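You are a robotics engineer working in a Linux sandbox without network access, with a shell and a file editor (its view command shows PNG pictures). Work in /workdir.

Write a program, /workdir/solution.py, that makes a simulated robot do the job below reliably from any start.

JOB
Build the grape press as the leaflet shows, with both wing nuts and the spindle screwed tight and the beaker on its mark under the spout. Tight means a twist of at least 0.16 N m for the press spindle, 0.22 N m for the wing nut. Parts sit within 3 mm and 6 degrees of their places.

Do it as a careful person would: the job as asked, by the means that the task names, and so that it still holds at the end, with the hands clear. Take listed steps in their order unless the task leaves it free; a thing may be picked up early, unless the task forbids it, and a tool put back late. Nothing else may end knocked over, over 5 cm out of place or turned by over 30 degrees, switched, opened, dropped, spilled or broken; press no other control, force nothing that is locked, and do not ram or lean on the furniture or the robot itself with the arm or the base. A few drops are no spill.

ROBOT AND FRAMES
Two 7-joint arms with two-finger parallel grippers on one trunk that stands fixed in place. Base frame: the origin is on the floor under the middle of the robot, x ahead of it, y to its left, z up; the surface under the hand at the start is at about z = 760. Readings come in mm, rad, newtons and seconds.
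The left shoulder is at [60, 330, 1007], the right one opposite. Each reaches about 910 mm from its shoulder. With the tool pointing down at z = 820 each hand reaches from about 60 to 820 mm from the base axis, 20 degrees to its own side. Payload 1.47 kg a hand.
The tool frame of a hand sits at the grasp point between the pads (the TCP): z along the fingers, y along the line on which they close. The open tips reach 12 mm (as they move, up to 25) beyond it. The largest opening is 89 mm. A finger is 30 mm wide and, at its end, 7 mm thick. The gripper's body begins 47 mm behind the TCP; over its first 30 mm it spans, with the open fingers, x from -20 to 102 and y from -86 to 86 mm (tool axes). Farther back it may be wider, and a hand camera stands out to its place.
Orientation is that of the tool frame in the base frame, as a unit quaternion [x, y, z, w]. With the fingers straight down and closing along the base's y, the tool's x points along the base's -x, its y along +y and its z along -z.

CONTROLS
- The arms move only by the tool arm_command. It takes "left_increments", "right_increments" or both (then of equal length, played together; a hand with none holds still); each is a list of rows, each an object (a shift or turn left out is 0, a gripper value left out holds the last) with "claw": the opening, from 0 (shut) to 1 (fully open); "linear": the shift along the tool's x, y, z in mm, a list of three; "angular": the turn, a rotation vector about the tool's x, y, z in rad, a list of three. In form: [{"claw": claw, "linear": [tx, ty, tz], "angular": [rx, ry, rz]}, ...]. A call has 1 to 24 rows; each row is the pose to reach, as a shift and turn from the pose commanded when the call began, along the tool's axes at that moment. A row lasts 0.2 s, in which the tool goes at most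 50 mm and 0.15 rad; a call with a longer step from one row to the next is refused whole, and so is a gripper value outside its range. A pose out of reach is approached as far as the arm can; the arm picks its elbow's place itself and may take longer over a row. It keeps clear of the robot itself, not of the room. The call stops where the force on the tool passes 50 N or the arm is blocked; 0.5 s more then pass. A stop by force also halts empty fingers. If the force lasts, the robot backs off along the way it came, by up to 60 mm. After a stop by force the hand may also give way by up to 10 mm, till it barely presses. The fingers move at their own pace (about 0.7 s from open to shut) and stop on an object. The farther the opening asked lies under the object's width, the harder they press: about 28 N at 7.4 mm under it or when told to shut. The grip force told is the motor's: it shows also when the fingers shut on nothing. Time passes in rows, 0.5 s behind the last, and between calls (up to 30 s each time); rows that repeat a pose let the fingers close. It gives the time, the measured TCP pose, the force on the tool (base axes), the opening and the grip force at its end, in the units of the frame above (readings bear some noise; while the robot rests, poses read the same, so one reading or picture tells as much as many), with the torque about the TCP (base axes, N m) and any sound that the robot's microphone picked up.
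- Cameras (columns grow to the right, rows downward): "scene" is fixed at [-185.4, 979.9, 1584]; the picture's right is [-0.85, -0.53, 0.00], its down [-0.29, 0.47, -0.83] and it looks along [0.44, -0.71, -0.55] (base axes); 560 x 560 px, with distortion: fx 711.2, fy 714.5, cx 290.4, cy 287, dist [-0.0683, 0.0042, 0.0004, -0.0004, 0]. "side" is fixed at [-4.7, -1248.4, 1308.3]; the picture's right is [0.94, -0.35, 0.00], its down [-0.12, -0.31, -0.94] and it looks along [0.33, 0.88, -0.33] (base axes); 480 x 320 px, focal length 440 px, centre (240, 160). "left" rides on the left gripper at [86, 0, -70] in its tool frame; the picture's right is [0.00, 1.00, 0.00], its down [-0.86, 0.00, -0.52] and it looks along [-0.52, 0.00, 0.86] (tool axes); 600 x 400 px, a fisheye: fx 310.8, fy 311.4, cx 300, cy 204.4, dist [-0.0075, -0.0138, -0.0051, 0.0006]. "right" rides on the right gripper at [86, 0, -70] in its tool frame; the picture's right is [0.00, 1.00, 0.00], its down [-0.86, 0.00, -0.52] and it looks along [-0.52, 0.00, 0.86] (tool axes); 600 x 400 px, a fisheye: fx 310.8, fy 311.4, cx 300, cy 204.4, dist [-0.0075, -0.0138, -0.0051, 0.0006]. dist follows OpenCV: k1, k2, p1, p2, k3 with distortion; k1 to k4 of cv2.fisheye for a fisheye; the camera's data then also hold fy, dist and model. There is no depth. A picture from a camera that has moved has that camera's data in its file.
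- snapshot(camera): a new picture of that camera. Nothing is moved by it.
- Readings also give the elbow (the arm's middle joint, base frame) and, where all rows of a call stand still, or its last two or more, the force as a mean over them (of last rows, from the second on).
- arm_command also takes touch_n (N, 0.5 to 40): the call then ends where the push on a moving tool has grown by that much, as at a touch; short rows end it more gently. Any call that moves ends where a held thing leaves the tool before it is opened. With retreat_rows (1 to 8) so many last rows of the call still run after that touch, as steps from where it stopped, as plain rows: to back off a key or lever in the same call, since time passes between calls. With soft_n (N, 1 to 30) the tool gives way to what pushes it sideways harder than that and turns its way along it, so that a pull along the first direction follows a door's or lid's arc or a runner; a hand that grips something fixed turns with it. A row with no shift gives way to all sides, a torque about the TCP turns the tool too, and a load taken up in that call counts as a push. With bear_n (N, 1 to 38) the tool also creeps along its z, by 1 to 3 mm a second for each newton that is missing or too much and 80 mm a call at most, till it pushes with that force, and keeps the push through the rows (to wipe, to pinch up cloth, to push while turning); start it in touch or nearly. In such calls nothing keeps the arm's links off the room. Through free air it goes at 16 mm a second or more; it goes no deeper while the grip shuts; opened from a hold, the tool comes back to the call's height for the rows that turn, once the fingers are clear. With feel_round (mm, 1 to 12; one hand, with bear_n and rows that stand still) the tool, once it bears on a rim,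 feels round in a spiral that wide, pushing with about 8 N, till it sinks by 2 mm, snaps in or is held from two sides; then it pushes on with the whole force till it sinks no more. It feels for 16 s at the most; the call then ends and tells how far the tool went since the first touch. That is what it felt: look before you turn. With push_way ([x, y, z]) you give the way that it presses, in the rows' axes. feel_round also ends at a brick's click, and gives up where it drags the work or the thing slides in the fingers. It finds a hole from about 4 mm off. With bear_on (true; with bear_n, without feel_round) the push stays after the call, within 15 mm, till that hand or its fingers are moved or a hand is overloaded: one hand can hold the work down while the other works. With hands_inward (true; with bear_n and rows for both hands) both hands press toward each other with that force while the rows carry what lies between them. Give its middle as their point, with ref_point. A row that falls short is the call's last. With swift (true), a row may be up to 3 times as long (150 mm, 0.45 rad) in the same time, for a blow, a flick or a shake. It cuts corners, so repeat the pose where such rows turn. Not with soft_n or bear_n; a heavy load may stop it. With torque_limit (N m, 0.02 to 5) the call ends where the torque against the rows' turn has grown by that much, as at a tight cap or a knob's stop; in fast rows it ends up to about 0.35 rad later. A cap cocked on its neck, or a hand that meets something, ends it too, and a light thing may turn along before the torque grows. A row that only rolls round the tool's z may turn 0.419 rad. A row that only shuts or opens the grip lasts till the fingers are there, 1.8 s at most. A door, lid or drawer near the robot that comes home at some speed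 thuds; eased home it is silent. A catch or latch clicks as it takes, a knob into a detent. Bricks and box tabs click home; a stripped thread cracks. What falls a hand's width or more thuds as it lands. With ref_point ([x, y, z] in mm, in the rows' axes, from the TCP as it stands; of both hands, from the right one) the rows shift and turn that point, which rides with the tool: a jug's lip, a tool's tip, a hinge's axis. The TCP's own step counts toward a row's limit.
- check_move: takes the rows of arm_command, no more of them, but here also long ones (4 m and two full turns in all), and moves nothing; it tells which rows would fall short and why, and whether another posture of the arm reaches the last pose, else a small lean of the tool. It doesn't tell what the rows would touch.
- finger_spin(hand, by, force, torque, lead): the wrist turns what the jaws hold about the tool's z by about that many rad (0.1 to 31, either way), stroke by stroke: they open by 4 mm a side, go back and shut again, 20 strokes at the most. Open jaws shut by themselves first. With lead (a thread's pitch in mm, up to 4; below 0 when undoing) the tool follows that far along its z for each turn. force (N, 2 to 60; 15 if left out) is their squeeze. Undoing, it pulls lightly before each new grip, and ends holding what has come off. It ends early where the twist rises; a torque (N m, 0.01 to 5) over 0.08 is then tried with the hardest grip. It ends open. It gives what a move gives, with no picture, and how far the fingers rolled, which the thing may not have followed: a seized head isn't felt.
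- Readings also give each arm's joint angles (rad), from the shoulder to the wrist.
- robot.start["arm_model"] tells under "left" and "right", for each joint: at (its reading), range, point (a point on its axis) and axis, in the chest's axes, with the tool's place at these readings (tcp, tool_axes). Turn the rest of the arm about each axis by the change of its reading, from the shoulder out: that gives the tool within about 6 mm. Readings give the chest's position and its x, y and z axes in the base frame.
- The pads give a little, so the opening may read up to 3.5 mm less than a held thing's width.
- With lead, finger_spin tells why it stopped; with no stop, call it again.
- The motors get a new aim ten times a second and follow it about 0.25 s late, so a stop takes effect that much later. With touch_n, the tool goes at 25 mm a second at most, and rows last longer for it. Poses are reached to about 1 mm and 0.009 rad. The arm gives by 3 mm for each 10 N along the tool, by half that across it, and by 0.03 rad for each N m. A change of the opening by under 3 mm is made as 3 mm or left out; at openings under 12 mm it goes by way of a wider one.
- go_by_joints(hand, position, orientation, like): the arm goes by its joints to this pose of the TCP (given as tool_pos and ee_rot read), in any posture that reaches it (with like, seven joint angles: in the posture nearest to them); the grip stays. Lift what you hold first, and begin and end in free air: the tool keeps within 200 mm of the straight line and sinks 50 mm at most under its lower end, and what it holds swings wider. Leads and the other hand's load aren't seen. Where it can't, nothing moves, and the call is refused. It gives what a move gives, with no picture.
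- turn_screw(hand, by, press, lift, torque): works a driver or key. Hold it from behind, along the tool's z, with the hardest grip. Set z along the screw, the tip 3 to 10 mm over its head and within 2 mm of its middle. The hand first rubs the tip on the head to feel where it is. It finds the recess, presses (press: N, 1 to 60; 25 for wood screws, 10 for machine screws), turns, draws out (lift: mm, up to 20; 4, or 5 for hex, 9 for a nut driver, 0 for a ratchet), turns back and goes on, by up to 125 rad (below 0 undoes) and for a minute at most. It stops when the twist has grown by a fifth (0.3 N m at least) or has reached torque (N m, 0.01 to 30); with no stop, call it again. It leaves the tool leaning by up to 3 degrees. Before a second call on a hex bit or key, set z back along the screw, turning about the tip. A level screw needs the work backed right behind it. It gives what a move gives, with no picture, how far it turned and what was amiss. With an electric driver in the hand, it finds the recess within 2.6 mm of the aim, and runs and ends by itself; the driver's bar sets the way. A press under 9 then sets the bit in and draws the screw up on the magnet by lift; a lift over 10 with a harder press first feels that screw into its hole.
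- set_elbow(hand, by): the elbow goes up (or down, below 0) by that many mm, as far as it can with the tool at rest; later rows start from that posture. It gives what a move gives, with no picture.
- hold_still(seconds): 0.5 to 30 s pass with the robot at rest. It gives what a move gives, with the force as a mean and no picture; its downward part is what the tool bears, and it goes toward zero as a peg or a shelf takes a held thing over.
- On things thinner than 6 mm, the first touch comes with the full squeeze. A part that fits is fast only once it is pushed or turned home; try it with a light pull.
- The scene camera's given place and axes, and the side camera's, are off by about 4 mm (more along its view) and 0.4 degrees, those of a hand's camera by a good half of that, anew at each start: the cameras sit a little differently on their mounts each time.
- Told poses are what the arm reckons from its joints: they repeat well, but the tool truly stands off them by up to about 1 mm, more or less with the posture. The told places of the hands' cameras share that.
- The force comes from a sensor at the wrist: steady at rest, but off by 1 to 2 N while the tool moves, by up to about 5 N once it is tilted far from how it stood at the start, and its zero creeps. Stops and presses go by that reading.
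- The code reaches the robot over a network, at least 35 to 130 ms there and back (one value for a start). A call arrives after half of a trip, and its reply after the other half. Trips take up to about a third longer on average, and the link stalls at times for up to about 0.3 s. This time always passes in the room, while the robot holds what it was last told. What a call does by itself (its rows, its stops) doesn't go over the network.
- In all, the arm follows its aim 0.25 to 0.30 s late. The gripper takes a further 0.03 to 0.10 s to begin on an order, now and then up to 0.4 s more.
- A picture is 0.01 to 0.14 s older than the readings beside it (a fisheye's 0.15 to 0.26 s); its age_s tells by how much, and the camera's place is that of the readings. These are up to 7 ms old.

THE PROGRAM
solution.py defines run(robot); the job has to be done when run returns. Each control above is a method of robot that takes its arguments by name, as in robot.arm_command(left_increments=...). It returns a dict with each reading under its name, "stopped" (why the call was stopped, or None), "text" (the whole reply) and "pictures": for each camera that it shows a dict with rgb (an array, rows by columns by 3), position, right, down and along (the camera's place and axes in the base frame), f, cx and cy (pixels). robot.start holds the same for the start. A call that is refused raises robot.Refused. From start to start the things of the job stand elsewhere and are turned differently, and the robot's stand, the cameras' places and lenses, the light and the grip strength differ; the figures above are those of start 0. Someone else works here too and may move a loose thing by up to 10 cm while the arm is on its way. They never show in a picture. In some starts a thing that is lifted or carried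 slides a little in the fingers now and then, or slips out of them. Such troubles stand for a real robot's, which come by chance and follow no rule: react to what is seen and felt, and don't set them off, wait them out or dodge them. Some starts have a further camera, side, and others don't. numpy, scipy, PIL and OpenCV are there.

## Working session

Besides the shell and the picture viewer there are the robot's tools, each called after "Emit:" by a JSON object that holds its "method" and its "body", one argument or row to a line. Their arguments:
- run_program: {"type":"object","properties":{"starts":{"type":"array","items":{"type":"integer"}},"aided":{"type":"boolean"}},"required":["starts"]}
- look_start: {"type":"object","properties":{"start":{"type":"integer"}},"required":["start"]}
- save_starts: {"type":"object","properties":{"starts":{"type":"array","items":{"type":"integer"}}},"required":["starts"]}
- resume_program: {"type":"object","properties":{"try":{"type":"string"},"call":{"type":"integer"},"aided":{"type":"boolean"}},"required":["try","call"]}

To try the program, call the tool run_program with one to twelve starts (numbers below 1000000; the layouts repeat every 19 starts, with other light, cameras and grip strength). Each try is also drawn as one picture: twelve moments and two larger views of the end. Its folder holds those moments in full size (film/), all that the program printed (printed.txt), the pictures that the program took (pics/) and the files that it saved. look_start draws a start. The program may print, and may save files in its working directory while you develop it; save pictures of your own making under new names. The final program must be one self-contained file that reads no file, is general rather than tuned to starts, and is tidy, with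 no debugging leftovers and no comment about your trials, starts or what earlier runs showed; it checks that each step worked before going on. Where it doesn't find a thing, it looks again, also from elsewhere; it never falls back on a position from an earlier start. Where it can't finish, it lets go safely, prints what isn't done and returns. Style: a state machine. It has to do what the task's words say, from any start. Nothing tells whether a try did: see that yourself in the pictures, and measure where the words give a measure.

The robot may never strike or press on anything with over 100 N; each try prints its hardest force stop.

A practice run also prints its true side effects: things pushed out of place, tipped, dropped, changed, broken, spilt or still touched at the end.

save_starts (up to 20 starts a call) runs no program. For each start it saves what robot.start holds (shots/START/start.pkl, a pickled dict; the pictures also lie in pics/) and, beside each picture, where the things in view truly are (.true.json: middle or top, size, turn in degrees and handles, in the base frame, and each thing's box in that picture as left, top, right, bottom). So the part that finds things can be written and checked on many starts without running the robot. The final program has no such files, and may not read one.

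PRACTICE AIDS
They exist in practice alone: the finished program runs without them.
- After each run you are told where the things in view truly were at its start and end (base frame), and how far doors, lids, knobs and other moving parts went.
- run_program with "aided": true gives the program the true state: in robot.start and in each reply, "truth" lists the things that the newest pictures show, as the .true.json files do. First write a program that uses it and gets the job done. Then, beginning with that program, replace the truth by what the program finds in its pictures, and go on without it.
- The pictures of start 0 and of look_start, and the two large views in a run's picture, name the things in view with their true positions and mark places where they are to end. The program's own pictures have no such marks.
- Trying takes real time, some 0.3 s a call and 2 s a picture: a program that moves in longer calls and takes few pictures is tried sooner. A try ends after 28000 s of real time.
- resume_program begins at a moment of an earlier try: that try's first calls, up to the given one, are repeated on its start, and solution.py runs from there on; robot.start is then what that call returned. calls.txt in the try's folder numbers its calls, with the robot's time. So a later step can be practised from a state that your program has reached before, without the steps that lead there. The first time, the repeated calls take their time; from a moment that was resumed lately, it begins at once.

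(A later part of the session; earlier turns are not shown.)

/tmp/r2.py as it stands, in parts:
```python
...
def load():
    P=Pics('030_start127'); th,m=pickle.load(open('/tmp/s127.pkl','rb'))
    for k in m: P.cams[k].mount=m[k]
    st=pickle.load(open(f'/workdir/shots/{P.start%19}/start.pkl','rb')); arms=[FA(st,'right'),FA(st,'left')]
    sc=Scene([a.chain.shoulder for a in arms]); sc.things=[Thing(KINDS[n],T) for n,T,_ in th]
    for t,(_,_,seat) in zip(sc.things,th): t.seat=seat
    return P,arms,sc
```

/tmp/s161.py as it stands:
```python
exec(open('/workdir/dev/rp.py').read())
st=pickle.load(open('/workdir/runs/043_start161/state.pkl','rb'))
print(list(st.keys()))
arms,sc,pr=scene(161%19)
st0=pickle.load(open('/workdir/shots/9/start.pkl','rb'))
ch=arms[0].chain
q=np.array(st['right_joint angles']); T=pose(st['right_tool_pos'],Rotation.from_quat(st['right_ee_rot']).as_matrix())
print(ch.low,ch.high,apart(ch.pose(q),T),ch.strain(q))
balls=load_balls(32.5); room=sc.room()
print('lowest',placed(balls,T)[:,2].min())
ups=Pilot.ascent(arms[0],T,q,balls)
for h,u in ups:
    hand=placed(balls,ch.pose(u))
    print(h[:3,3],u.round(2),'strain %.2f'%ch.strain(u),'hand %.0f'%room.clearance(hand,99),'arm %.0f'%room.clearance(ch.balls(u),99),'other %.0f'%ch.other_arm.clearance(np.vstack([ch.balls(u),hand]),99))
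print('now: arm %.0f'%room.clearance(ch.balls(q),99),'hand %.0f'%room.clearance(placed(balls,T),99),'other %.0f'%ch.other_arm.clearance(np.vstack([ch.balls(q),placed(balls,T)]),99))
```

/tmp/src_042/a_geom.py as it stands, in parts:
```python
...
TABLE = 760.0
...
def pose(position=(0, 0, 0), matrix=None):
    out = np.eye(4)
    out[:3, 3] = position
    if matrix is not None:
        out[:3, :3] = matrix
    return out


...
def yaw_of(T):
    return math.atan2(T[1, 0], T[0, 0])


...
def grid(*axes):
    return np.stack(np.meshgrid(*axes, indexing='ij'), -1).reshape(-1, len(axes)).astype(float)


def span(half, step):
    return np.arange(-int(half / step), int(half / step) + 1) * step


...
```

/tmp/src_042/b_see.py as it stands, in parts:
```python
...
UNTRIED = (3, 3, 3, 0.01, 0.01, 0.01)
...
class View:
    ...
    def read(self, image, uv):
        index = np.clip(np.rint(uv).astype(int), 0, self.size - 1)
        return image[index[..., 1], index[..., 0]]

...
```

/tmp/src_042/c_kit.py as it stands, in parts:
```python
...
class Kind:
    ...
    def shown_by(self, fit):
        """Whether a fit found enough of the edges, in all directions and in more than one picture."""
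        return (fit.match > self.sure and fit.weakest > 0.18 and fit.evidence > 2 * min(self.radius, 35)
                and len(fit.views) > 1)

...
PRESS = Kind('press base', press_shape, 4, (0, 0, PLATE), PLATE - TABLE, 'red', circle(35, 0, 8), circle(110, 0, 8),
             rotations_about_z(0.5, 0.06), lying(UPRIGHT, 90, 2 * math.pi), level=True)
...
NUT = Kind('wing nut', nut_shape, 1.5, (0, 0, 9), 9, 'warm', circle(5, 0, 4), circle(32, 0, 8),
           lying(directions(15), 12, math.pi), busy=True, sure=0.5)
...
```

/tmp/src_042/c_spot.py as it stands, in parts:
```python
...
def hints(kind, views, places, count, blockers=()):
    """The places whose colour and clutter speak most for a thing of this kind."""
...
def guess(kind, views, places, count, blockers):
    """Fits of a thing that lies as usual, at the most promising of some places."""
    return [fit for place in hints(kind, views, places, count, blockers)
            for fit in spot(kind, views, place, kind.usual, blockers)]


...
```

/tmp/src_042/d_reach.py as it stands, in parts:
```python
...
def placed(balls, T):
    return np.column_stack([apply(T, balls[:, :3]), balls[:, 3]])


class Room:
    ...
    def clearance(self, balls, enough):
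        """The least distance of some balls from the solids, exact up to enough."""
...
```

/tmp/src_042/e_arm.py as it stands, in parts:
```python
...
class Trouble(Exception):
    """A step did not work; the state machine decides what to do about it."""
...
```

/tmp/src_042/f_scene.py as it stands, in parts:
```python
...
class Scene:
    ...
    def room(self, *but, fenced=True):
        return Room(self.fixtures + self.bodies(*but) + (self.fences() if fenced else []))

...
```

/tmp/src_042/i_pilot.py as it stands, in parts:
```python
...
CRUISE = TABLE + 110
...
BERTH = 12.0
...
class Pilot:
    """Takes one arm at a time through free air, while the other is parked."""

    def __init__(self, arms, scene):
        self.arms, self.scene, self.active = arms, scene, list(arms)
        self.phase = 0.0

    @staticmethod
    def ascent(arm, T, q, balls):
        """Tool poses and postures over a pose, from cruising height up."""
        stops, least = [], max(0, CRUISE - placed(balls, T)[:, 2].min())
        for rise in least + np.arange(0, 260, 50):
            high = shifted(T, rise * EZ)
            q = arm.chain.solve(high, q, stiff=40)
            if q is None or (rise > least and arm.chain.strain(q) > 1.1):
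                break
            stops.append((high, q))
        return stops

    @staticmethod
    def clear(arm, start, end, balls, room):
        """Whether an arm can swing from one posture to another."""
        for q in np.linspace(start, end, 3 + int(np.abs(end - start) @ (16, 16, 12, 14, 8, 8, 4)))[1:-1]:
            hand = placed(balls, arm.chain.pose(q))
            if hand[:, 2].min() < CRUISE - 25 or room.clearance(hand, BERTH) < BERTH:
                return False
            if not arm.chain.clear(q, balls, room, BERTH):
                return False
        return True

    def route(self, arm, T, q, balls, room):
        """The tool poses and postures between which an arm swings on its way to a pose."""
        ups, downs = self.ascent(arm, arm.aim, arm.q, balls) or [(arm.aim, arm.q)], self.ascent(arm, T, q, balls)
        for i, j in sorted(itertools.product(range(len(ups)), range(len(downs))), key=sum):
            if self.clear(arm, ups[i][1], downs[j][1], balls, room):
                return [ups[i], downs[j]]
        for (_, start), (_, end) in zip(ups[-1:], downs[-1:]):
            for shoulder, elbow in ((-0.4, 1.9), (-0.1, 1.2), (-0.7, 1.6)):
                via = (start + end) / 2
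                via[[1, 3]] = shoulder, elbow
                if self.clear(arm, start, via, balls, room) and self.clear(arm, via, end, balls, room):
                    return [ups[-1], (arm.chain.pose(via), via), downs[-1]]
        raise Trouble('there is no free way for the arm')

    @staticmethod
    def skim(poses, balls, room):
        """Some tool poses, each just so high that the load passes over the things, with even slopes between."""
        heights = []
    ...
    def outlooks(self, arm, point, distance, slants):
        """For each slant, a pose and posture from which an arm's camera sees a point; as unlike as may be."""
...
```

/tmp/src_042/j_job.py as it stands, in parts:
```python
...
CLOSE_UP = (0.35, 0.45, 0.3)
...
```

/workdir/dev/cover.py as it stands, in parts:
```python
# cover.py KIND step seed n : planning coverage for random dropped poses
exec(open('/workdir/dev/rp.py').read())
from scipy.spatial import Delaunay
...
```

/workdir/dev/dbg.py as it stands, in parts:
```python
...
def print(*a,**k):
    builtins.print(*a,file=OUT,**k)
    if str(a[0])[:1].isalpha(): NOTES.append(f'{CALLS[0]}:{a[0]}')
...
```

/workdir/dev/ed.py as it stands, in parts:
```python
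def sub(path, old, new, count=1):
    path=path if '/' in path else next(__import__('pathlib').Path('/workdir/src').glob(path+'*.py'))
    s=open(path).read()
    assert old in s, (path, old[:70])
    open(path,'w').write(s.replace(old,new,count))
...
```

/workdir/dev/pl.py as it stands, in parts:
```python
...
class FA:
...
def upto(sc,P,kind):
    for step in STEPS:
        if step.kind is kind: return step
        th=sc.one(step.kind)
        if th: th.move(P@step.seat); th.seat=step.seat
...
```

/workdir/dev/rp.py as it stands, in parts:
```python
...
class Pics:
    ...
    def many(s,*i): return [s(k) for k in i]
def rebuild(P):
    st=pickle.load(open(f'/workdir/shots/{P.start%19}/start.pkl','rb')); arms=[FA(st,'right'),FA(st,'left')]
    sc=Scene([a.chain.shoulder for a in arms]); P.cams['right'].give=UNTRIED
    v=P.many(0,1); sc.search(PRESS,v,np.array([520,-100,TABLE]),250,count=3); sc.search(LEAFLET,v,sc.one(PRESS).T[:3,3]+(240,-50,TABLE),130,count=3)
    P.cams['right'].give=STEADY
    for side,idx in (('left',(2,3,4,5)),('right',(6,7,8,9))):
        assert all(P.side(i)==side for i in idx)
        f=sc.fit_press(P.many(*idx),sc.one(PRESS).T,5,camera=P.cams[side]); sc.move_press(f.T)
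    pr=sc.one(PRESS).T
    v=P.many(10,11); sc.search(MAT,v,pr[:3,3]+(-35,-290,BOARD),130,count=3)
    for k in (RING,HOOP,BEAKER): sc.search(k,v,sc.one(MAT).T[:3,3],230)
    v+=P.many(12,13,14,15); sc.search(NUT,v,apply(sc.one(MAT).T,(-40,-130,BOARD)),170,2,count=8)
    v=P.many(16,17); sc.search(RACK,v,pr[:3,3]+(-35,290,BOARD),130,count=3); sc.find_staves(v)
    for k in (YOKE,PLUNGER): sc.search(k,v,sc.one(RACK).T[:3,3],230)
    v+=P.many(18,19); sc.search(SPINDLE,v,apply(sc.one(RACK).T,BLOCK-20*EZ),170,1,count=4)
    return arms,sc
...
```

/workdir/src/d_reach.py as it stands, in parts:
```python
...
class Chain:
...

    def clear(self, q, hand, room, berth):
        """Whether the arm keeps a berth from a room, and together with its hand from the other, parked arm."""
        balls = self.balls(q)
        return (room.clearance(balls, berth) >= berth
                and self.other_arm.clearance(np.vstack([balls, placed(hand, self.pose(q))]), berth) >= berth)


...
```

View /workdir/pics/a.png

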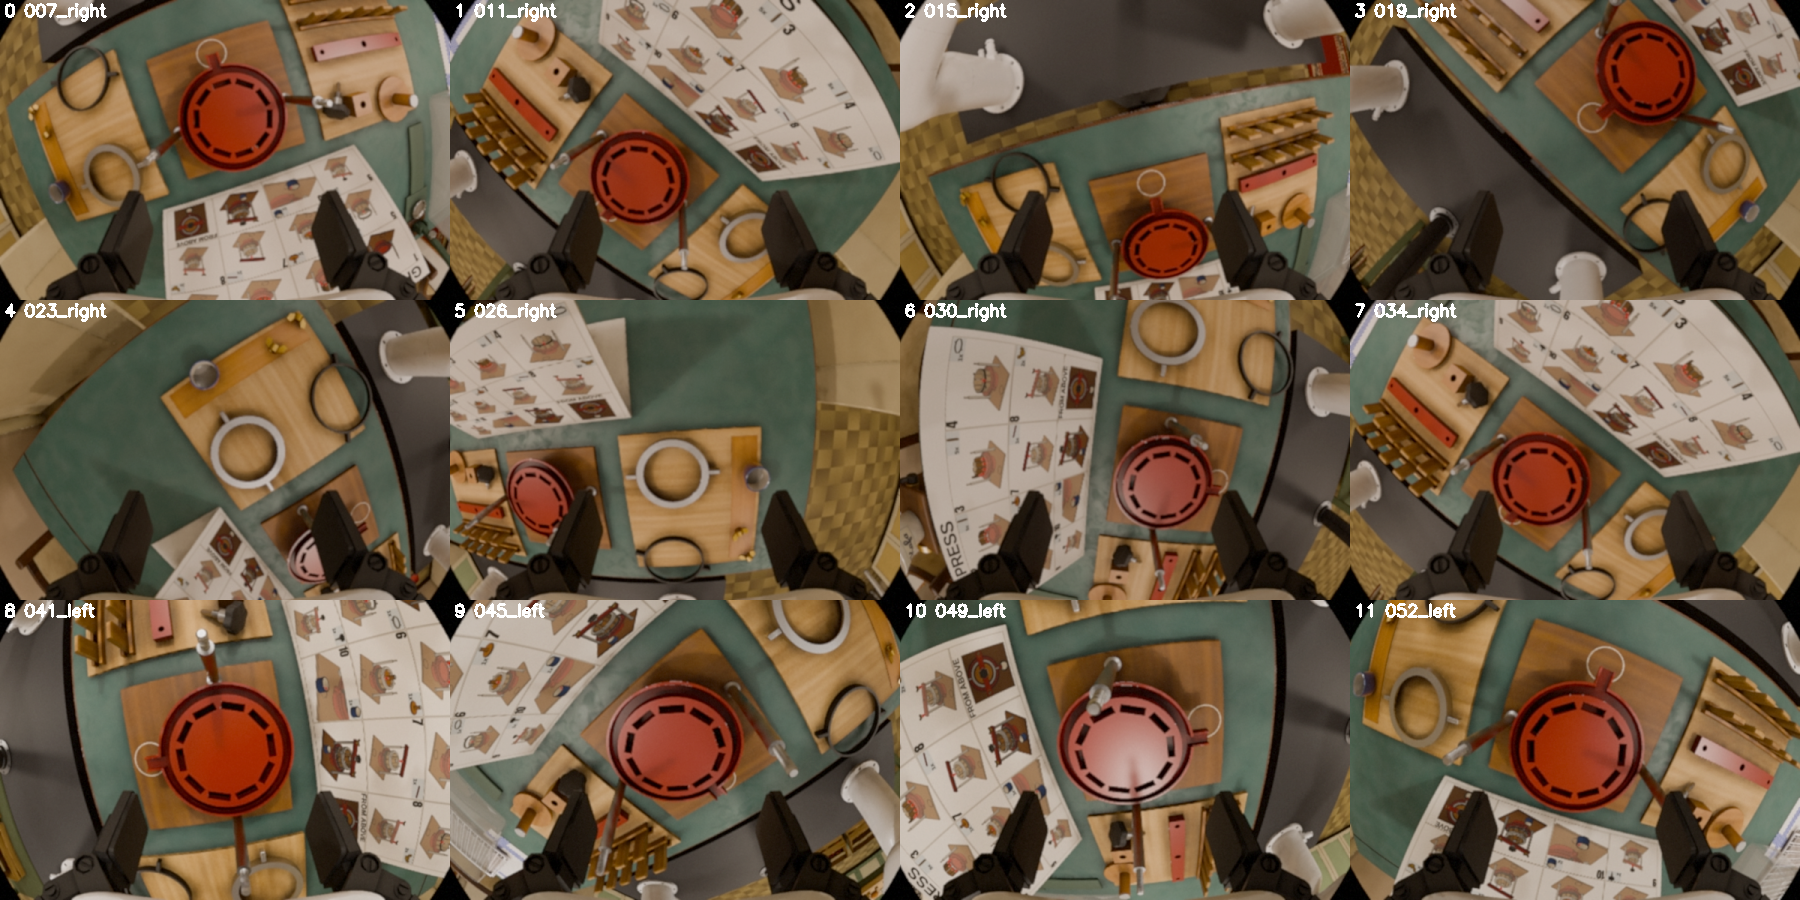

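```bash
cd /workdir; cat src/c_spot.py; sed -n 1,60p src/c_kit.py; grep -n "PRESS = \|LEAFLET = \|RACK = \|MAT = " -A2 src/c_kit.py
```

```text
# ---------------------------------------------------------------- spotting

def hints(kind, views, places, count, blockers=()):
    """The places whose colour and clutter speak most for a thing of this kind."""
    total, seen = np.zeros((len(places), len(kind.probes))), np.zeros(len(places))
    for view in views:
        image = view.tint(kind.tint) * view.corners() if kind.busy else view.tint(kind.tint)
        shown = view.shows(places, blockers)
        inside = view.read(image, view.project(places[shown, None, None] + kind.probes)).mean(2)
        outside = view.read(image, view.project(places[shown, None] + kind.halo)).mean(1, keepdims=True)
        total[shown] += np.sqrt(inside) * (1 - 0.7 * outside)
        seen += shown
    merit, chosen = total.max(1) / (seen + 0.5), []
    while len(chosen) < count and merit.max(initial=0) > 0.1:
        chosen.append(places[merit.argmax()])
        merit[np.linalg.norm(places - chosen[-1], axis=1) < max(20, 0.25 * kind.radius)] = 0
    return chosen


def peaks(kind, views, centre, rotations, shifts, count, coarse=1.0):
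    """The scores and poses at which a thing, its middle shifted from a centre, lies best on the pictures' edges."""
    pixel = min(np.linalg.norm(v.pose[:3, 3] - centre) / v.focal[0] for v in views)
    blur = coarse * float(np.clip(round(1.8 / pixel), 2, 3))
    scores = sweep(kind.rough, kind.middle, views, centre, rotations, shifts, blur)
    found, least = [], 0.6 * scores.max()
    while len(found) < count and scores.max() > least:
        k, i = np.unravel_index(scores.argmax(), scores.shape)
        found.append((scores[k, i], pose(centre + shifts[i] - rotations[k] @ kind.middle, rotations[k])))
        alike = np.einsum('nij,ij->n', rotations, rotations[k]) > 1 + 2 * math.cos(0.45)
        alike |= kind.turned & (rotations[:, :, 2] @ rotations[k, :, 2] > math.cos(0.6))
        scores[np.ix_(alike, (np.abs(shifts - shifts[i]) / coarse < (10, 10, 5)).all(1))] = -np.inf
    return found


def spot(kind, views, centre, rotations, blockers=()):
    """Fits of a thing whose middle is near a place."""
    views = [view for view in views if view.within(view.project(centre))]
    half, rise, tries, give = (42, 0, 1, LEVEL) if kind.level else (15, 9, 3, LOOSE)
    shifts = grid(span(half, 3), span(half, 3), span(rise, 4.5))
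    return [Fit(kind.shape, T, views, give, blockers=blockers).run(5, 4, 3, 2)
            for _, T in (peaks(kind, views, centre, rotations, shifts, tries) if views else ())]


def guess(kind, views, places, count, blockers):
    """Fits of a thing that lies as usual, at the most promising of some places."""
    return [fit for place in hints(kind, views, places, count, blockers)
            for fit in spot(kind, views, place, kind.usual, blockers)]


def comb(kind, views, places, blockers):
    """Fits of a part that may lie any way round, with its middle at any of some places."""
    starts, cells = [], np.floor(places / (60, 60, 120) - (0, 0, 0.3)) @ (1, 1e3, 1e6)
    for cell in np.unique(cells):
        here = places[cells == cell]
        centre = here.mean(0)
        if len(seeing := [view for view in views if view.within(view.project(centre))]) > 1:
            found = peaks(kind, seeing, centre, kind.unusual, here - centre, 3, kind.coarse)
            starts += [(*peak, seeing) for peak in found]
    starts.sort(key=lambda start: -start[0])
    over = pose(kind.middle) @ turn(EX * math.pi) @ pose(-kind.middle)
    fits = [Fit(kind.shape, T @ flip, seeing, blockers=blockers).run(*range(round(4 * kind.coarse), 1, -1))
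            for flip, count in ((np.eye(4), 30), (over, 6)) for _, T, seeing in starts[:count]]
    return [by_lugs(kind, fit) for fit in fits] if kind.lugs else fits


def by_lugs(kind, fit):
    """A round part's fit, turned about its axis to where its lugs show best."""
    turns, origin = fit.T[:3, :3] @ rotations_about_z(math.pi / 2, 0.03), fit.T[:3, 3]
    scores = sweep(kind.lugs, np.zeros(3), fit.views, origin, turns, np.zeros((1, 3)), 2)
    return Fit(kind.shape, pose(origin, turns[scores.argmax()]), fit.views, blockers=fit.blockers).run(3, 2)


def best(fits):
    return max(fits, key=lambda fit: fit.match)


def fit_in_hand(kind, hold, view):
    """The fit of a held part: where it was gripped or slid straight down, unless it has clearly swung."""
    _, closing, along = view.tool[:3, :3].T
    down = unit(closing * closing[2] - EZ + 0.01 * along)
    axes, pivot = np.column_stack([np.cross(closing, down), closing, down]), apply(view.tool, 12 * EZ)

    def fit(aside, slide, swing, give, *reaches):
        T = nudged(view.tool @ hold, np.concatenate([axes @ (aside, 0, slide), closing * swing]), pivot)
        return Fit(kind.shape, T, [view], give, axes, pivot=apply(inv(T), pivot)).run(*reaches)
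    firm, *slid = [fit(0, slide, 0, (0.6, 0.4, 1, 0.012, 0.02, 0.012), 4, 3, 2, 2) for slide in range(0, 18, 3)]
    swung = [fit(*moved, (4, 0.5, 4, 0.03, 0.15, 0.03), 6, 4, 3, 2)
             for moved in grid((-4, 0, 4), (0, 5), span(0.3, 0.15))]
    return max((firm.match, firm), (best(slid).match - 0.025, best(slid)), (best(swung).match - 0.12, best(swung)),
               key=lambda pair: pair[0])[1]


# ---------------------------------------------------------------- the kit

PLATE = 834.0
SHOULDER = 932.0
ROD_TOP = 964.0
SLOT_RADIUS = 56.1
RAILS = (-125.4, -70.4)
BLOCK = np.array([100.0, -55.0, 810.0])
MARK = np.array([-118.1, 0.0, 771.9])


def slot_frame(k):
    return turn(EZ * k * math.pi / 5) @ pose((SLOT_RADIUS, 0, 0))


def press_shape(step, whole=True):
    """The press base, about the middle of its pan, with x pointing away from the spout."""
    s = Shape(step)
    for k in range(10):
        s.join(Shape(step).outline(np.array([(-4.7, -14.4, PLATE), (4.7, -14.4, PLATE),
                                             (4.7, 14.4, PLATE), (-4.7, 14.4, PLATE)])), slot_frame(k))
    s.rim(70, PLATE).rim(86, 828.5).fill(drum(70, 815, PLATE, n=24), drum(86, 810, 828, n=32), drum(55, BOARD, 810))
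    s.box(-150, 90, -118, 118, TABLE, BOARD, foot=False)
    s.fill(block(-148, 88, -116, 116, TABLE, MARK[2]), block(-107, -80, -10, 10, 814, 823))
    for y in (-1, 1):
        s.line((-107, 10 * y, 823), (-88, 10 * y, 823))
        if whole:
            s.cylinder(7, BOARD, SHOULDER, (0, 100 * y, 0), (False, True))
            s.cylinder(4, SHOULDER, ROD_TOP, (0, 100 * y, 0), (False, True))
    if whole:
        s.rim(24.1, 0, 1, 0, MARK).rim(27.3, 0, 1, 0, MARK)
    return s


def stave_shape(step):
    return Shape(step).stack((2.7, 12.2, 0), (4.5, 14, 3), (4.5, 14, 73), (2.7, 12.2, 76))


def band(shape, inner, outer, z0, z1):
    """Fills a ring's wall with short straight pieces."""
    for k in range(16):
        ends = [(r * math.cos(a), r * math.sin(a), z) for r in (inner / math.cos(0.2), outer)
                for a in (-math.pi / 16, math.pi / 16) for z in (z0, z1)]
        shape.fill(Solid(ends).at(turn(EZ * k * math.pi / 8)))
    return shape


def lugs_shape(step, height):
    return Shape(step).box(66, 87.5, -3.5, 3.5, 0, height).box(-87.5, -66, -3.5, 3.5, 0, height)


def hoop_shape(step):
    s = lugs_shape(step, 16).rim(67, 16).rim(63.5, 16, 1, -1).rim(67, 0, -1).rim(63.5, 0, -1, -1)
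    return band(s, 63, 67, 0, 16)


def ring_shape(step):
    s = lugs_shape(step, 14).rim(67, 19).rim(53.5, 19, 1, -1).rim(67, 0, -1).rim(63.5, 0, -1, -1)
194:PRESS = Kind('press base', press_shape, 4, (0, 0, PLATE), PLATE - TABLE, 'red', circle(35, 0, 8), circle(110, 0, 8),
195-             rotations_about_z(0.5, 0.06), lying(UPRIGHT, 90, 2 * math.pi), level=True)
196:RACK = Kind('rack tray', rack_shape, 5, (0, 0, BOARD), 10, 'warm', TRAY_AREA, TRAY_HALO,
197-            rotations_about_z(0.2, 0.04), level=True)
198:MAT = Kind('mat tray', mat_shape, 5, (0, 0, BOARD), 10, 'warm', TRAY_AREA, TRAY_HALO,
199-           rotations_about_z(0.2, 0.04), level=True)
200:LEAFLET = Kind('leaflet', leaflet_shape, 5, (75.5, 0, 891), 131, 'white',
201-               np.array([(75 * u, y, 131 * u) for u in span(0.9, 0.3) for y in span(200, 40)]),
202-               np.array([(-85, -100, -131), (-85, 100, -131), (-40, -230, -70), (-40, 230, -70)]),
```

```bash
cd /workdir; cat src/b_see.py
```

```text
# ---------------------------------------------------------------- seeing

MOUNT = frame((86, 0, -70), (-0.517, 0, 0.856), EY)
UNTRIED = (3, 3, 3, 0.01, 0.01, 0.01)
STEADY = (0.3, 0.3, 0.3, 1e-3, 1e-3, 1e-3)
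LOOSE = (10, 10, 10, 0.4, 0.4, 0.4)
LEVEL = (10, 10, 0.1, 1e-4, 1e-4, 0.2)
IN_RAIL = (1, 4, 0.3, 1e-3, 1e-3, 1e-3)


def finger_tip(gap):
    """How far the fingers reach beyond the TCP at an opening."""
    return math.sqrt(60 ** 2 - (gap / 2 - 8.5) ** 2) - 35.7


def finger_bodies(gap):
    """The fingers and the palm, as far as they block the hand camera's view."""
    tip, bodies = finger_tip(gap), [block(-30, 30, -55, 55, -150, -47)]
    for s in (-1, 1):
        side = [(0, 1), (7.5, 1), (14, -28), (14, -46), (0, -46)]
        bodies.append(Solid([(x, s * (gap / 2 + y), tip + z) for x in (-16, 16) for y, z in side]))
        bodies.append(block(-30, 19, s * (gap / 2 - 2), s * 90, -80, tip - 42))
    return bodies


def sector(twice, side=0.0):
    """Which of eight directions an edge has, given as twice the angle of its normal."""
    return np.rint(np.angle(twice) * 4 / math.pi + side).astype(int) % 8


class Camera:
    """A hand's camera. Its mount is put right by looking at the press from several sides.

    give: how far (mm, rad) a picture may have been taken off the pose that is reckoned for it.
    """

    def __init__(self, give=UNTRIED):
        self.mount, self.give = MOUNT.copy(), give


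class View:
    """One fisheye picture, with the pose of the tool that carried the camera."""

    def __init__(self, picture, camera, tool, gap):
        self.camera, self.tool = camera, tool
        self.rgb = np.asarray(picture['rgb'])
        self.size = np.array(self.rgb.shape[1::-1])
        self.focal = np.array([picture['f'], picture.get('fy', picture['f'])])
        self.centre = np.array([picture['cx'], picture['cy']])
        self.dist = np.asarray(picture['dist'], float)
        gain = 150 / np.percentile(self.rgb[60:-100, 100:-100].max(2), 80)
        self.tone = cv2.GaussianBlur(np.sqrt(self.rgb.astype(np.float32) * np.float32(gain) + 8), (0, 0), 0.6)
        self.fingers = [s.at(tool) for s in finger_bodies(gap)]
        self.maps, self.known = {}, None

    @property
    def pose(self):
        return self.tool @ self.camera.mount

    def project(self, points, at=None):
        at = self.pose if at is None else at
        c = (points - at[:3, 3]) @ at[:3, :3]
        r = np.hypot(c[..., 0], c[..., 1]) + 1e-9
        t = np.arctan2(r, c[..., 2])
        scale = t * np.polyval([*self.dist[3::-1], 1], np.minimum(t * t, 2)) / r
        return c[..., :2] * scale[..., None] * self.focal + self.centre

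    def rays(self, uv, at=None):
        at = self.pose if at is None else at
        xy = (uv - self.centre) / self.focal
        t = bent = np.linalg.norm(xy, axis=-1, keepdims=True) + 1e-9
        for _ in range(6):
            t = bent / np.polyval([*self.dist[3::-1], 1], t * t)
        return np.concatenate([xy * np.sin(t) / bent, np.cos(t)], -1) @ at[:3, :3].T

    def within(self, uv):
        return ((uv > 4) & (uv < self.size - 5)).all(-1) & (np.linalg.norm(uv - self.centre, axis=-1) < 305)

    def shows(self, points, blockers=()):
        """Which points (n x 3) are in the picture and hidden neither by the fingers nor by the blockers."""
        eye, clear = self.pose[:3, 3], self.within(self.project(points))
        for solid in (*self.fingers, *blockers):
            if clear.any():
                clear[clear] = ~solid.hides(points[clear], eye)
        return clear

    def read(self, image, uv):
        index = np.clip(np.rint(uv).astype(int), 0, self.size - 1)
        return image[index[..., 1], index[..., 0]]

    def cached(self, key, make):
        if key not in self.maps:
            self.maps[key] = make()
        return self.maps[key]

    def thin_edges(self):
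        """The picture's edges, one pixel wide, as complex numbers: twice the angle of their normal."""
        gx, gy = [cv2.Sobel(self.tone, cv2.CV_32F, *d, scale=1 / 8) for d in ((1, 0), (0, 1))]
        twice = cv2.GaussianBlur(np.dstack([(gx * gx - gy * gy).sum(2), 2 * (gx * gy).sum(2)]), (0, 0), 0.7)
        twice = twice[..., 0] + 1j * twice[..., 1]
        strength, angle = np.sqrt(np.abs(twice)).astype(np.float32), np.angle(twice) / 2
        v, u = np.indices(strength.shape, np.float32)
        ridge = np.ones(strength.shape, bool)
        for s in (-1, 1):
            ridge &= strength >= cv2.remap(strength, (u + s * np.cos(angle)).astype(np.float32),
                                           (v + s * np.sin(angle)).astype(np.float32), cv2.INTER_LINEAR)
        floor = 0.04 + 1.2 * np.median(strength)
        return np.clip((strength - floor) / 0.3, 0, 1) * ridge * np.exp(2j * angle)

    def besides(self, points, pieces):
        """This picture, with no regard to the fingers or to some known edges (pieces, each about its point)."""
        known = np.zeros((*self.size[::-1], 8), np.uint8)
        uv = self.project(points[:, None] + pieces[:, None] * np.linspace(-0.5, 0.5, 5)[:, None])
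        u, v = np.clip(np.rint(uv), 0, self.size - 1).astype(int).transpose(2, 0, 1)
        for side in (-0.5, 0.5):
            known[v, u, sector(-((uv[:, -1] - uv[:, 0]) @ (1, 1j)) ** 2, side)[:, None]] = 1
        coarse = grid(*[np.arange(2, size, 4) for size in self.size])
        hidden = ~self.shows(self.pose[:3, 3] + 400 * self.rays(coarse)).reshape(self.size // 4).T
        known[hidden.repeat(4, 0).repeat(4, 1)] = 1
        view, edges = copy.copy(self), self.cached('edges', self.thin_edges)
        view.known = cv2.dilate(known, cv2.getStructuringElement(cv2.MORPH_ELLIPSE, (5, 5)))
        view.maps = {'edges': edges * (np.take_along_axis(view.known, sector(edges)[..., None], 2)[..., 0] == 0)}
        return view

    def heeds(self, uv, along):
        """Which of some expected edges don't fall on known ones."""
        if self.known is None:
            return np.ones(len(uv), bool)
        return self.read(self.known, uv)[np.arange(len(uv)), sector(-(along @ (1, 1j)) ** 2)] == 0

    def field(self, blur):
        """The edges, spread out so that a shape still scores when it is a few pixels off."""
        def make():
            edges = self.cached('edges', self.thin_edges)
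            spread = cv2.GaussianBlur(np.dstack([edges.real, edges.imag]).astype(np.float32), (0, 0), blur)
            spread *= 2.5 * blur
            return (spread / np.maximum(1, np.linalg.norm(spread, axis=2, keepdims=True))).reshape(-1, 2).T.copy()
        return self.cached(('field', blur), make)

    def corners(self):
        """How much edges of differing directions crowd round each pixel, from 0 to 1."""
        def make():
            edges = self.cached('edges', self.thin_edges)
            parts = cv2.GaussianBlur(np.dstack([edges.real, edges.imag, np.abs(edges)]).astype(np.float32), (0, 0), 6)
            return np.clip((parts[..., 2] - np.hypot(parts[..., 0], parts[..., 1])) / 0.12, 0, 1)
        return self.cached('corners', make)

    def tint(self, name):
        """Where the picture has a colour, from 0 to 1."""
        def make():
            hue, pure, light = cv2.split(cv2.cvtColor((self.tone ** 2 - 8) / 150, cv2.COLOR_RGB2HSV))
            green = (hue > 75) & (hue < 185) & (pure > 0.14)
            mask = {'red': ((hue < 19) | (hue > 335)) & (pure > 0.35),
                    'warm': (hue > 19) & (hue < 58) & (pure > 0.2),
                    'black': (light < 0.52) & (pure < 0.62) & ~green,
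                    'grey': (light > 0.35) & (pure < 0.42) & ~green,
                    'white': (light > 0.8) & (pure < 0.3) & ~green,
                    'enamel': ((hue > 185) & (hue < 320)) | ((light > 0.3) & (pure < 0.36) & ~green)}[name]
            return cv2.GaussianBlur(mask.astype(np.float32), (0, 0), 1.0)
        return self.cached(name, make)

    def nearest_edges(self, uv, along, reach):
        """Looks across each expected edge; gives the offset of the edge found and how clear it is."""
        across = along[:, ::-1] * (-1, 1)
        steps = np.arange(-reach - 1.5, reach + 1.6, 0.5)
        lines = uv[:, None] + across[:, None] * steps[:, None]
        strips = [cv2.remap(self.tone, (lines + k * along[:, None]).astype(np.float32), None, cv2.INTER_LINEAR)
                  for k in (-1, 0, 1)]
        profile = sum(strips) / 3
        slope = np.linalg.norm(profile[:, 3:] - profile[:, :-3], axis=2)
        lengthwise = np.linalg.norm(strips[2] - strips[0], axis=2) * 0.75
        steps = (steps[3:] + steps[:-3]) / 2
        peak = (slope[:, 1:-1] >= slope[:, 2:]) & (slope[:, 1:-1] > slope[:, :-2])
        peak &= lengthwise[:, 2:-3] + lengthwise[:, 3:-2] < 1.4 * slope[:, 1:-1]
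        merit = peak * np.minimum(slope[:, 1:-1], 2.5) * np.exp(-(steps[1:-1] / reach) ** 2)
        i, row = merit.argmax(1) + 1, np.arange(len(uv))
        before, top, after = slope[row, i - 1], slope[row, i], slope[row, i + 1]
        offset = steps[i] + np.clip(0.25 * (before - after) / np.minimum(before - 2 * top + after, -1e-6), -0.25, 0.25)
        return offset, np.clip((top - 0.2) / 0.7, 0, 1) * (merit.max(1) > 0)


class Fit:
    """Draws a shape onto its edges in some pictures.

    give: how far (mm, rad) the pose is expected to be off, along and about the given axes,
    which pass through the shape's middle or through a pivot.
    """

    def __init__(self, shape, T, views, give=LOOSE, axes=np.eye(3), blockers=(), camera=None, pivot=None):
        self.shape, self.T, self.views, self.blockers, self.camera = shape, T, views, blockers, camera
        self.axes = np.kron(np.eye(2), axes)
        self.stiffness = 1 / np.concatenate([give, UNTRIED, *(view.camera.give for view in views)])
        self.moved = np.zeros(len(self.stiffness))
        self.middle = shape.edges[:, :3].mean(0) if pivot is None else pivot
        self.match = self.weakest = self.evidence = self.length = 0.0
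        self.seen = [None] * len(views)

    def eye(self, k):
        view = self.views[k]
        return nudged(view.pose, self.moved[12 + 6 * k:18 + 6 * k], view.pose[:3, 3])

    def measure(self, k, reach, anew):
        """The visible edge points of one view: place, plane normal per pixel, offset, clearness, length."""
        view, eye = self.views[k], self.eye(k)
        if anew:
            rows = self.shape.seen_from(apply(inv(self.T), eye[:3, 3]))
            self.seen[k] = rows[view.shows(apply(self.T, rows[:, :3]), self.blockers)]
        points, ways = apply(self.T, self.seen[k][:, :3]), self.seen[k][:, 3:6] @ self.T[:3, :3].T
        if not len(points):
            return points, points, *np.zeros((3, 0))
        uv = view.project(points, eye)
        along = view.project(points + ways, eye) - uv
        offset, clear = view.nearest_edges(uv, unit(along), reach)
        normal = np.cross(unit(points - eye[:3, 3]), ways)
        length = np.linalg.norm(normal, axis=1) * view.heeds(uv, along)
        normal = unit(normal)
        gain = ((view.project(points + normal, eye) - uv) * unit(along)[:, ::-1] * (-1, 1)).sum(1)
        return points, normal * gain[:, None], offset, clear, length

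    def step(self, reach, anew):
        middle, blocks, offsets, weights = apply(self.T, self.middle), [], [], []
        for k, view in enumerate(self.views):
            points, normal, offset, clear, length = self.measure(k, reach, anew)
            rows = np.zeros((len(points), len(self.moved)))
            rows[:, :6] = np.hstack([normal, np.cross(points - middle, normal)]) @ self.axes
            own = -np.hstack([normal, np.cross(points - view.pose[:3, 3], normal)])
            rows[:, 12 + 6 * k:18 + 6 * k] = own
            if view.camera is self.camera:
                rows[:, 6:12] = own @ np.kron(np.eye(2), view.tool[:3, :3])
            blocks.append(rows), offsets.append(offset), weights.append(clear * length)
        rows, offset, weight = np.vstack(blocks), np.concatenate(offsets), np.concatenate(weights)
        change, scale = np.zeros(len(self.moved)), 0.15 + reach / 5
        for widen in (2, 1, 1):
            trust = weight / (1 + ((rows @ change - offset) / (scale * widen)) ** 2) / (0.6 + reach / 4) ** 2
            change = np.linalg.solve(rows.T @ (rows * trust[:, None]) + np.diag(self.stiffness ** 2),
                                     rows.T @ (offset * trust) - self.stiffness ** 2 * self.moved)
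        self.moved += change
        self.T = nudged(self.T, self.axes @ change[:6], middle)
        if self.camera:
            self.camera.mount = nudged(self.camera.mount, change[6:12], self.camera.mount[:3, 3])

    def run(self, *reaches):
        """Gives itself, with length (of the edges in view), match (the share that was found) and evidence.

        weakest is the share found of those edges that hold the shape in the direction in which it is held least.
        """
        for i, reach in enumerate(reaches if self.views else ()):
            self.step(reach, i % 2 == 0)
        found, total = np.zeros((3, 3)), np.zeros((3, 3))
        for k in range(len(self.views)):
            _, normal, offset, clear, length = self.measure(k, 1.5, True)
            holds = np.einsum('n,ni,nj->nij', length, unit(normal), unit(normal))
            found += np.tensordot(np.minimum(1, 2 * clear) * np.exp(-(offset / 1.1) ** 4), holds, 1)
            total += holds.sum(0)
        self.weakest = np.linalg.eigvals(np.linalg.solve(total + np.eye(3), found)).real.min()
        found, total = found.trace(), total.trace()
        self.length, self.match = total * self.shape.step, found / (total + 4)
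        self.evidence = (found - 0.4 * total) * self.shape.step
        return self


def sweep(shape, middle, views, centre, rotations, shifts, blur):
    """Scores a shape, its middle near a centre, for every rotation (rows) and shift (columns)."""
    if (batches := len(rotations) * len(shape.edges) // 150_000) > 1:
        return np.vstack([sweep(shape, middle, views, centre, some, shifts, blur)
                          for some in np.array_split(rotations, batches)])
    scores = np.zeros((len(rotations), len(shifts)), np.float32)
    for view in views:
        which, row = np.nonzero(shape.facing((view.pose[:3, 3] - centre) @ rotations + middle))
        points = centre + np.einsum('nij,nj->ni', rotations[which], shape.edges[row, :3] - middle)
        uv = view.project(points)
        keep = view.within(uv)
        if not keep.any():
            continue
        which, row, points, uv = which[keep], row[keep], points[keep], uv[keep]
        _, first, column = np.unique(np.rint(2 * uv / blur) @ (1, 1e4), return_index=True, return_inverse=True)
        slope = view.project(points[first, None] + np.eye(3)) - uv[first, None]
        ways = np.einsum('nij,nj->ni', rotations[which], shape.edges[row, 3:6])
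        along = np.einsum('ni,ni->n', ways, (slope @ (1, 1j) / np.linalg.norm(slope, axis=(1, 2))[:, None])[column])
        twice = -along ** 2 / (np.abs(along) + 1e-9)
        weights = [sparse.csr_matrix((values.astype(np.float32), (which, column)), (len(rotations), len(first)))
                   for values in (twice.real, twice.imag)]
        origin = view.project(centre)
        bend = view.project(centre + shifts) - origin - shifts @ (view.project(centre + np.eye(3)) - origin)
        for some in np.array_split(np.arange(len(shifts)), 1 + len(first) * len(shifts) // 1_000_000):
            u, v = [np.clip(np.rint(uv[first, i, None] + slope[..., i] @ shifts[some].T + bend[some, i]),
                            0, view.size[i] - 1) for i in (0, 1)]
            index = (u + v * view.size[0]).astype(np.int32)
            scores[:, some] += sum(weight @ field[index] for weight, field in zip(weights, view.field(blur)))
        scores -= 0.2 * np.bincount(which, np.abs(along), len(rotations))[:, None]
    return scores
```

```bash
cd /workdir; sed -n 160,220p src/c_kit.py; cat > /tmp/f161.py <<'EOF'
exec(open('/workdir/dev/rp.py').read())
P=Pics(sys.argv[1]); st=pickle.load(open(f'/workdir/shots/{P.start%19}/start.pkl','rb')); arms=[FA(st,'right'),FA(st,'left')]
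P.cams['right'].give=UNTRIED
for idx in ((0,1),(0,1,2,3),(2,3,4,5),(6,7)):
    sc=Scene([a.chain.shoulder for a in arms]); v=P.many(*idx); centre=np.array([520,-100,TABLE])
    places=np.array([*centre[:2],TABLE+PRESS.height])+grid(span(250,12),span(250,12),[0])
    hs=hints(PRESS,v,places,3); print(idx,'hints',[h.round() for h in hs])
    for f in guess(PRESS,v,places,3,[]): print('   ',f.T[:3,3].round(1),round(np.degrees(yaw_of(f.T)),1),'match %.2f weakest %.2f ev %.0f len %.0f'%(f.match,f.weakest,f.evidence,f.length),PRESS.shown_by(f))
EOF
OPENBLAS_NUM_THREADS=1 python3 /tmp/f161.py 042_start161
```

```text
class Kind:
    """A sort of thing: its shape, how to spot it and the ways it may lie.

    Where its middle lies at height over the ground, one set of probes round that middle shows
    its tint and the halo doesn't. usual and unusual are rotations in which to look for it, and sure
    is the share of its edges that has to be found. It may be busy (full of corners), level (always
    upright on the table) or turned (round about its z). weight is in N; play is how far apart
    the tries lie when it misses its hole.
    """

    def __init__(self, name, build, step, middle, height, tint, probes, halo, usual, unusual=None,
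                 busy=False, sure=0.55, level=False, weight=0.3, play=1.7, lugs=None, turned=False):
        self.name, self.shape, self.rough = name, build(step), build(2 * step)
        self.middle, self.height = np.array(middle, float), height
        self.tint, self.probes, self.halo = tint, probes.reshape(-1, *probes.shape[-2:]), halo
        self.usual, self.unusual = usual, usual if unusual is None else unusual
        self.busy, self.sure, self.level, self.lugs, self.turned = busy, sure, level, lugs, turned
        self.weight, self.play = weight, play
        self.corners = np.vstack([s.corners for s in self.shape.solids])
        self.radius = np.linalg.norm(self.corners - self.middle, axis=1).max()
        self.coarse = np.clip(self.radius / 30, 1.3, 2.4)

    def shown_by(self, fit):
        """Whether a fit found enough of the edges, in all directions and in more than one picture."""
        return (fit.match > self.sure and fit.weakest > 0.18 and fit.evidence > 2 * min(self.radius, 35)
                and len(fit.views) > 1)

    def balls(self):
        return np.vstack([skin(solid, 4 * self.shape.step) for solid in self.shape.solids])


UPRIGHT = [EZ]
TRAY_AREA, TRAY_HALO = grid(span(140, 35), span(120, 30), [0]), circle(1, 0, 4) * (175, 150, 0)
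PRESS = Kind('press base', press_shape, 4, (0, 0, PLATE), PLATE - TABLE, 'red', circle(35, 0, 8), circle(110, 0, 8),
             rotations_about_z(0.5, 0.06), lying(UPRIGHT, 90, 2 * math.pi), level=True)
RACK = Kind('rack tray', rack_shape, 5, (0, 0, BOARD), 10, 'warm', TRAY_AREA, TRAY_HALO,
            rotations_about_z(0.2, 0.04), level=True)
MAT = Kind('mat tray', mat_shape, 5, (0, 0, BOARD), 10, 'warm', TRAY_AREA, TRAY_HALO,
           rotations_about_z(0.2, 0.04), level=True)
LEAFLET = Kind('leaflet', leaflet_shape, 5, (75.5, 0, 891), 131, 'white',
               np.array([(75 * u, y, 131 * u) for u in span(0.9, 0.3) for y in span(200, 40)]),
               np.array([(-85, -100, -131), (-85, 100, -131), (-40, -230, -70), (-40, 230, -70)]),
               rotations_about_z(0.3, 0.03), level=True)
STAVE = Kind('stave', stave_shape, 2, (0, 0, 38), 6, 'warm', streaks(30, 3), circle(50, 0, 8),
             lying(directions(9, 0, 0)[:20], 2, math.pi), lying(directions(11, 0), 8, math.pi), busy=True)
HOOP = Kind('lower hoop', hoop_shape, 3, (0, 0, 8), 8, 'black', circle(65.5, 6, 20), circle(40, 0, 8),
            lying(UPRIGHT, 30, math.pi), lying(directions(9, 18), 1, math.pi), weight=2, lugs=lugs_shape(2, 16))
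RING = Kind('top ring', ring_shape, 3, (0, 0, 10), 10, 'grey', circle(60, 8, 20), circle(35, 0, 8),
            lying(UPRIGHT, 30, math.pi), lying(directions(9, 18), 1, math.pi), weight=2, lugs=lugs_shape(2, 14))
PLUNGER = Kind('plunger', plunger_shape, 3, (0, 0, 45), 45, 'grey', circle(6, 29, 4), circle(26, 29, 8),
               lying(UPRIGHT, 1, math.pi), lying(directions(10, -40), 1, math.pi), weight=3, turned=True)
YOKE = Kind('yoke', yoke_shape, 3, (0, 0, 9), 9, 'red', streaks(112, 8), circle(135, 0, 8),
            lying(UPRIGHT, 60, math.pi), rolled(directions(4, -20, 20), 2), sure=0.68, weight=4)
NUT = Kind('wing nut', nut_shape, 1.5, (0, 0, 9), 9, 'warm', circle(5, 0, 4), circle(32, 0, 8),
           lying(directions(15), 12, math.pi), busy=True, sure=0.5)
SPINDLE = Kind('spindle', spindle_shape, 1.5, (0, 0, 4), 23, 'black', circle(9, 4, 8), circle(45, 0, 8),
               lying(directions(9, 0, 54), 2, math.pi / 3), lying(directions(10), 2, math.pi / 3),
               sure=0.5, weight=1.6, play=4.5, turned=True)
BEAKER = Kind('beaker', beaker_shape, 2, (0, 0, 18), 20, 'enamel', circle(15, 12, 12), circle(42, 8, 8),
              lying(directions(9, 45), 1, math.pi), lying(directions(10), 1, math.pi), sure=0.52, turned=True)
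(0, 1) hints [array([448., -52., 834.]), array([496., -76., 834.]), array([ 448., -112.,  834.])]
    [452.4 -61.4   0. ] 0.4 match 0.57 weakest 0.49 ev 1091 len 6464 True
    [452.4 -61.4   0. ] 0.4 match 0.57 weakest 0.49 ev 1091 len 6464 True
    [455.7 -69.3  -0. ] -0.2 match 0.75 weakest 0.69 ev 2281 len 6466 True
(0, 1, 2, 3) hints [array([436., -64., 834.]), array([496., -76., 834.]), array([472., -16., 834.])]
    [456.2 -71.5   0. ] -0.1 match 0.54 weakest 0.45 ev 1709 len 12261 False
    [456.2 -71.5   0. ] -0.1 match 0.54 weakest 0.45 ev 1709 len 12261 False
    [455.1 -62.4  -0. ] 0.0 match 0.50 weakest 0.44 ev 1280 len 12188 False
(2, 3, 4, 5) hints [array([448., -88., 834.]), array([472., -40., 834.]), array([508., -88., 834.])]
    [453.4 -72.5  -0. ] -0.4 match 0.62 weakest 0.55 ev 2078 len 9266 True
    [453.4 -72.5  -0. ] -0.4 match 0.62 weakest 0.55 ev 2078 len 9266 True
    [464.8 -73.8   0. ] -3.8 match 0.28 weakest 0.24 ev -1081 len 9250 False
(6, 7) hints [array([448., -52., 834.]), array([ 460., -112.,  834.]), array([508., -64., 834.])]
    [451.6 -70.3  -0. ] -0.2 match 0.65 weakest 0.61 ev 1577 len 6211 True
    [451.6 -70.3  -0. ] -0.2 match 0.65 weakest 0.61 ev 1577 len 6211 True
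    [462.1 -75.9  -0. ] -0.3 match 0.47 weakest 0.39 ev 425 len 6303 False
```

```bash
cd /workdir; cat dev/ed.py; cat > /tmp/e1.py <<'EOF'
exec(open('/workdir/dev/ed.py').read())
sub('d_','''    def clear(self, q, hand, room, berth):
        """Whether the arm keeps a berth from a room, and together with its hand from the other, parked arm."""
        balls = self.balls(q)
        return (room.clearance(balls, berth) >= berth
                and self.other_arm.clearance(np.vstack([balls, placed(hand, self.pose(q))]), berth) >= berth)
''','''    def clearances(self, q, hand, room, enough):
        """How far the arm is from a room, and together with its hand from the other, parked arm."""
        balls = self.balls(q)
        whole = np.vstack([balls, placed(hand, self.pose(q))])
        return room.clearance(balls, enough), self.other_arm.clearance(whole, enough)

    def clear(self, q, hand, room, berth):
        return min(self.clearances(q, hand, room, berth)) >= berth
''')
s=open('/workdir/src/i_pilot.py').read()
a=s.index("    @staticmethod\n    def clear("); b=s.index("    @staticmethod\n    def skim(")
s=s[:a]+'''    @staticmethod
    def clear(arm, start, end, balls, room, escaping):
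        """Whether an arm can swing from one posture to another. Escaping, it may begin cramped if it draws away."""
        postures = np.linspace(start, end, 3 + int(np.abs(end - start) @ (16, 16, 12, 14, 8, 8, 4)))
        least = -np.inf if escaping else BERTH
        for q in postures if escaping else postures[1:-1]:
            hand = placed(balls, arm.chain.pose(q))
            gaps = np.minimum(BERTH, [hand[:, 2].min() - (CRUISE - 25) + BERTH, room.clearance(hand, BERTH),
                                      *arm.chain.clearances(q, balls, room, BERTH)])
            if (gaps < least - 0.5 * escaping).any():
                return False
            least = np.maximum(least, gaps)
        return bool((least >= BERTH).all())

    def routes(self, arm, T, q, balls):
        """Rows of tool poses and postures by which an arm might swing to a pose, the low and straight ones first."""
        ups, downs = self.ascent(arm, arm.aim, arm.q, balls) or [(arm.aim, arm.q)], self.ascent(arm, T, q, balls)
        for i, j in sorted(itertools.product(range(len(ups)), range(len(downs))), key=sum):
            yield [ups[i], downs[j]]
        for up, down in itertools.product(ups[::-2], downs[-1:]):
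            for middle in ((up[1] + down[1]) / 2, up[1], np.array([arm.chain.parking[0], *up[1][1:]])):
                for shoulder, elbow in ((-0.4, 1.9), (-0.1, 1.2), (-0.7, 1.6)):
                    via = middle.copy()
                    via[[1, 3]] = shoulder, elbow
                    yield [up, (arm.chain.pose(via), via), down]

    def route(self, arm, T, q, balls, room):
        for escaping, route in itertools.product((False, True), self.routes(arm, T, q, balls)):
            if all(self.clear(arm, start, end, balls, room, escaping) for (_, start), (_, end) in zip(route, route[1:])):
                return route
        raise Trouble('there is no free way for the arm')

'''+s[b:]
open('/workdir/src/i_pilot.py','w').write(s)
EOF
python3 /tmp/e1.py; head -5 dev/t.py; ./mk.sh
cat >> /tmp/s161.py <<'EOF'
a=arms[0]; a.aim,a.q=T,q; P=Pilot(arms,sc); upto(sc,pr,NUT); room=sc.room()
import time
t=time.time(); r=P.route(a,ch.pose(ch.parking),ch.parking,balls,room); print([(x[:3,3].round(),u.round(2)) for x,u in r],time.time()-t)
for k in range(4):
  P.phase+=0.2
  for o,u in P.outlooks(a,np.array([328,150,800.]),225,CLOSE_UP):
    t=time.time()
    try: r=P.route(a,o,u,balls,room); print([x[:3,3].round().tolist() for x,u in r],round(time.time()-t,2))
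    except Trouble as e: print(e,u.round(2),round(time.time()-t,2))
EOF
OPENBLAS_NUM_THREADS=1 python3 /tmp/s161.py | tail -14; OPENBLAS_NUM_THREADS=1 timeout -s INT 400 python3 /tmp/dead.py 1 120
```

```text
def sub(path, old, new, count=1):
    path=path if '/' in path else next(__import__('pathlib').Path('/workdir/src').glob(path+'*.py'))
    s=open(path).read()
    assert old in s, (path, old[:70])
    open(path,'w').write(s.replace(old,new,count))
def cut(path, start, end, new):
    path=next(__import__('pathlib').Path('/workdir/src').glob(path+'*.py'))
    s=open(path).read(); i=s.index(start); j=s.index(end,i) if end else len(s)
    open(path,'w').write(s[:i]+new+s[j:])
import glob,pickle,sys,time
sys.path.insert(0,'/workdir/dev')
import os
for _f in sorted(glob.glob('/workdir/src/*.py')): exec(compile(open(_f).read(),_f,'exec'))
np.set_printoptions(suppress=True,precision=2,linewidth=200)
2459 solution.py
now: arm 57 hand -4 other 15
[(array([272., 142., 961.]), array([ 1.48,  0.13, -0.02,  2.08, -0.99,  1.11, -1.14])), (array([ 200., -640., 1187.]), array([-1.15, -0.38,  0.  ,  1.78, -0.  ,  1.74,  0.  ]))] 0.05541539192199707
[[272.0, 142.0, 1011.0], [328.0, 150.0, 926.0]] 0.04
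[[272.0, 142.0, 911.0], [327.0, 156.0, 926.0]] 0.03
[[272.0, 142.0, 911.0], [346.0, 144.0, 925.0]] 0.03
[[272.0, 142.0, 961.0], [311.0, 143.0, 925.0]] 0.04
[[272.0, 142.0, 911.0], [329.0, 156.0, 926.0]] 0.03
[[272.0, 142.0, 1111.0], [328.0, 150.0, 926.0]] 0.05
[[272.0, 142.0, 911.0], [309.0, 149.0, 925.0]] 0.03
[[272.0, 142.0, 911.0], [331.0, 156.0, 926.0]] 0.03
[[272.0, 142.0, 1161.0], [328.0, 150.0, 1126.0]] 0.07
[[272.0, 142.0, 911.0], [310.0, 145.0, 925.0]] 0.03
[[272.0, 142.0, 911.0], [330.0, 156.0, 926.0]] 0.03
[[272.0, 142.0, 1161.0], [328.0, 150.0, 1076.0]] 0.07
0 0 []
1 0 []
2 0 []
3 0 []
4 0 []
5 0 []
6 0 []
7 0 []
8 0 []
9 0 []
10 0 []
11 0 []
12 0 []
13 0 []
14 0 []
15 0 []
16 0 []
17 0 []
18 0 []
{'n': 2280, 'out': 0, 'inn': 15, 'outonly': 0, 'look': 0} 133.0564341545105
```

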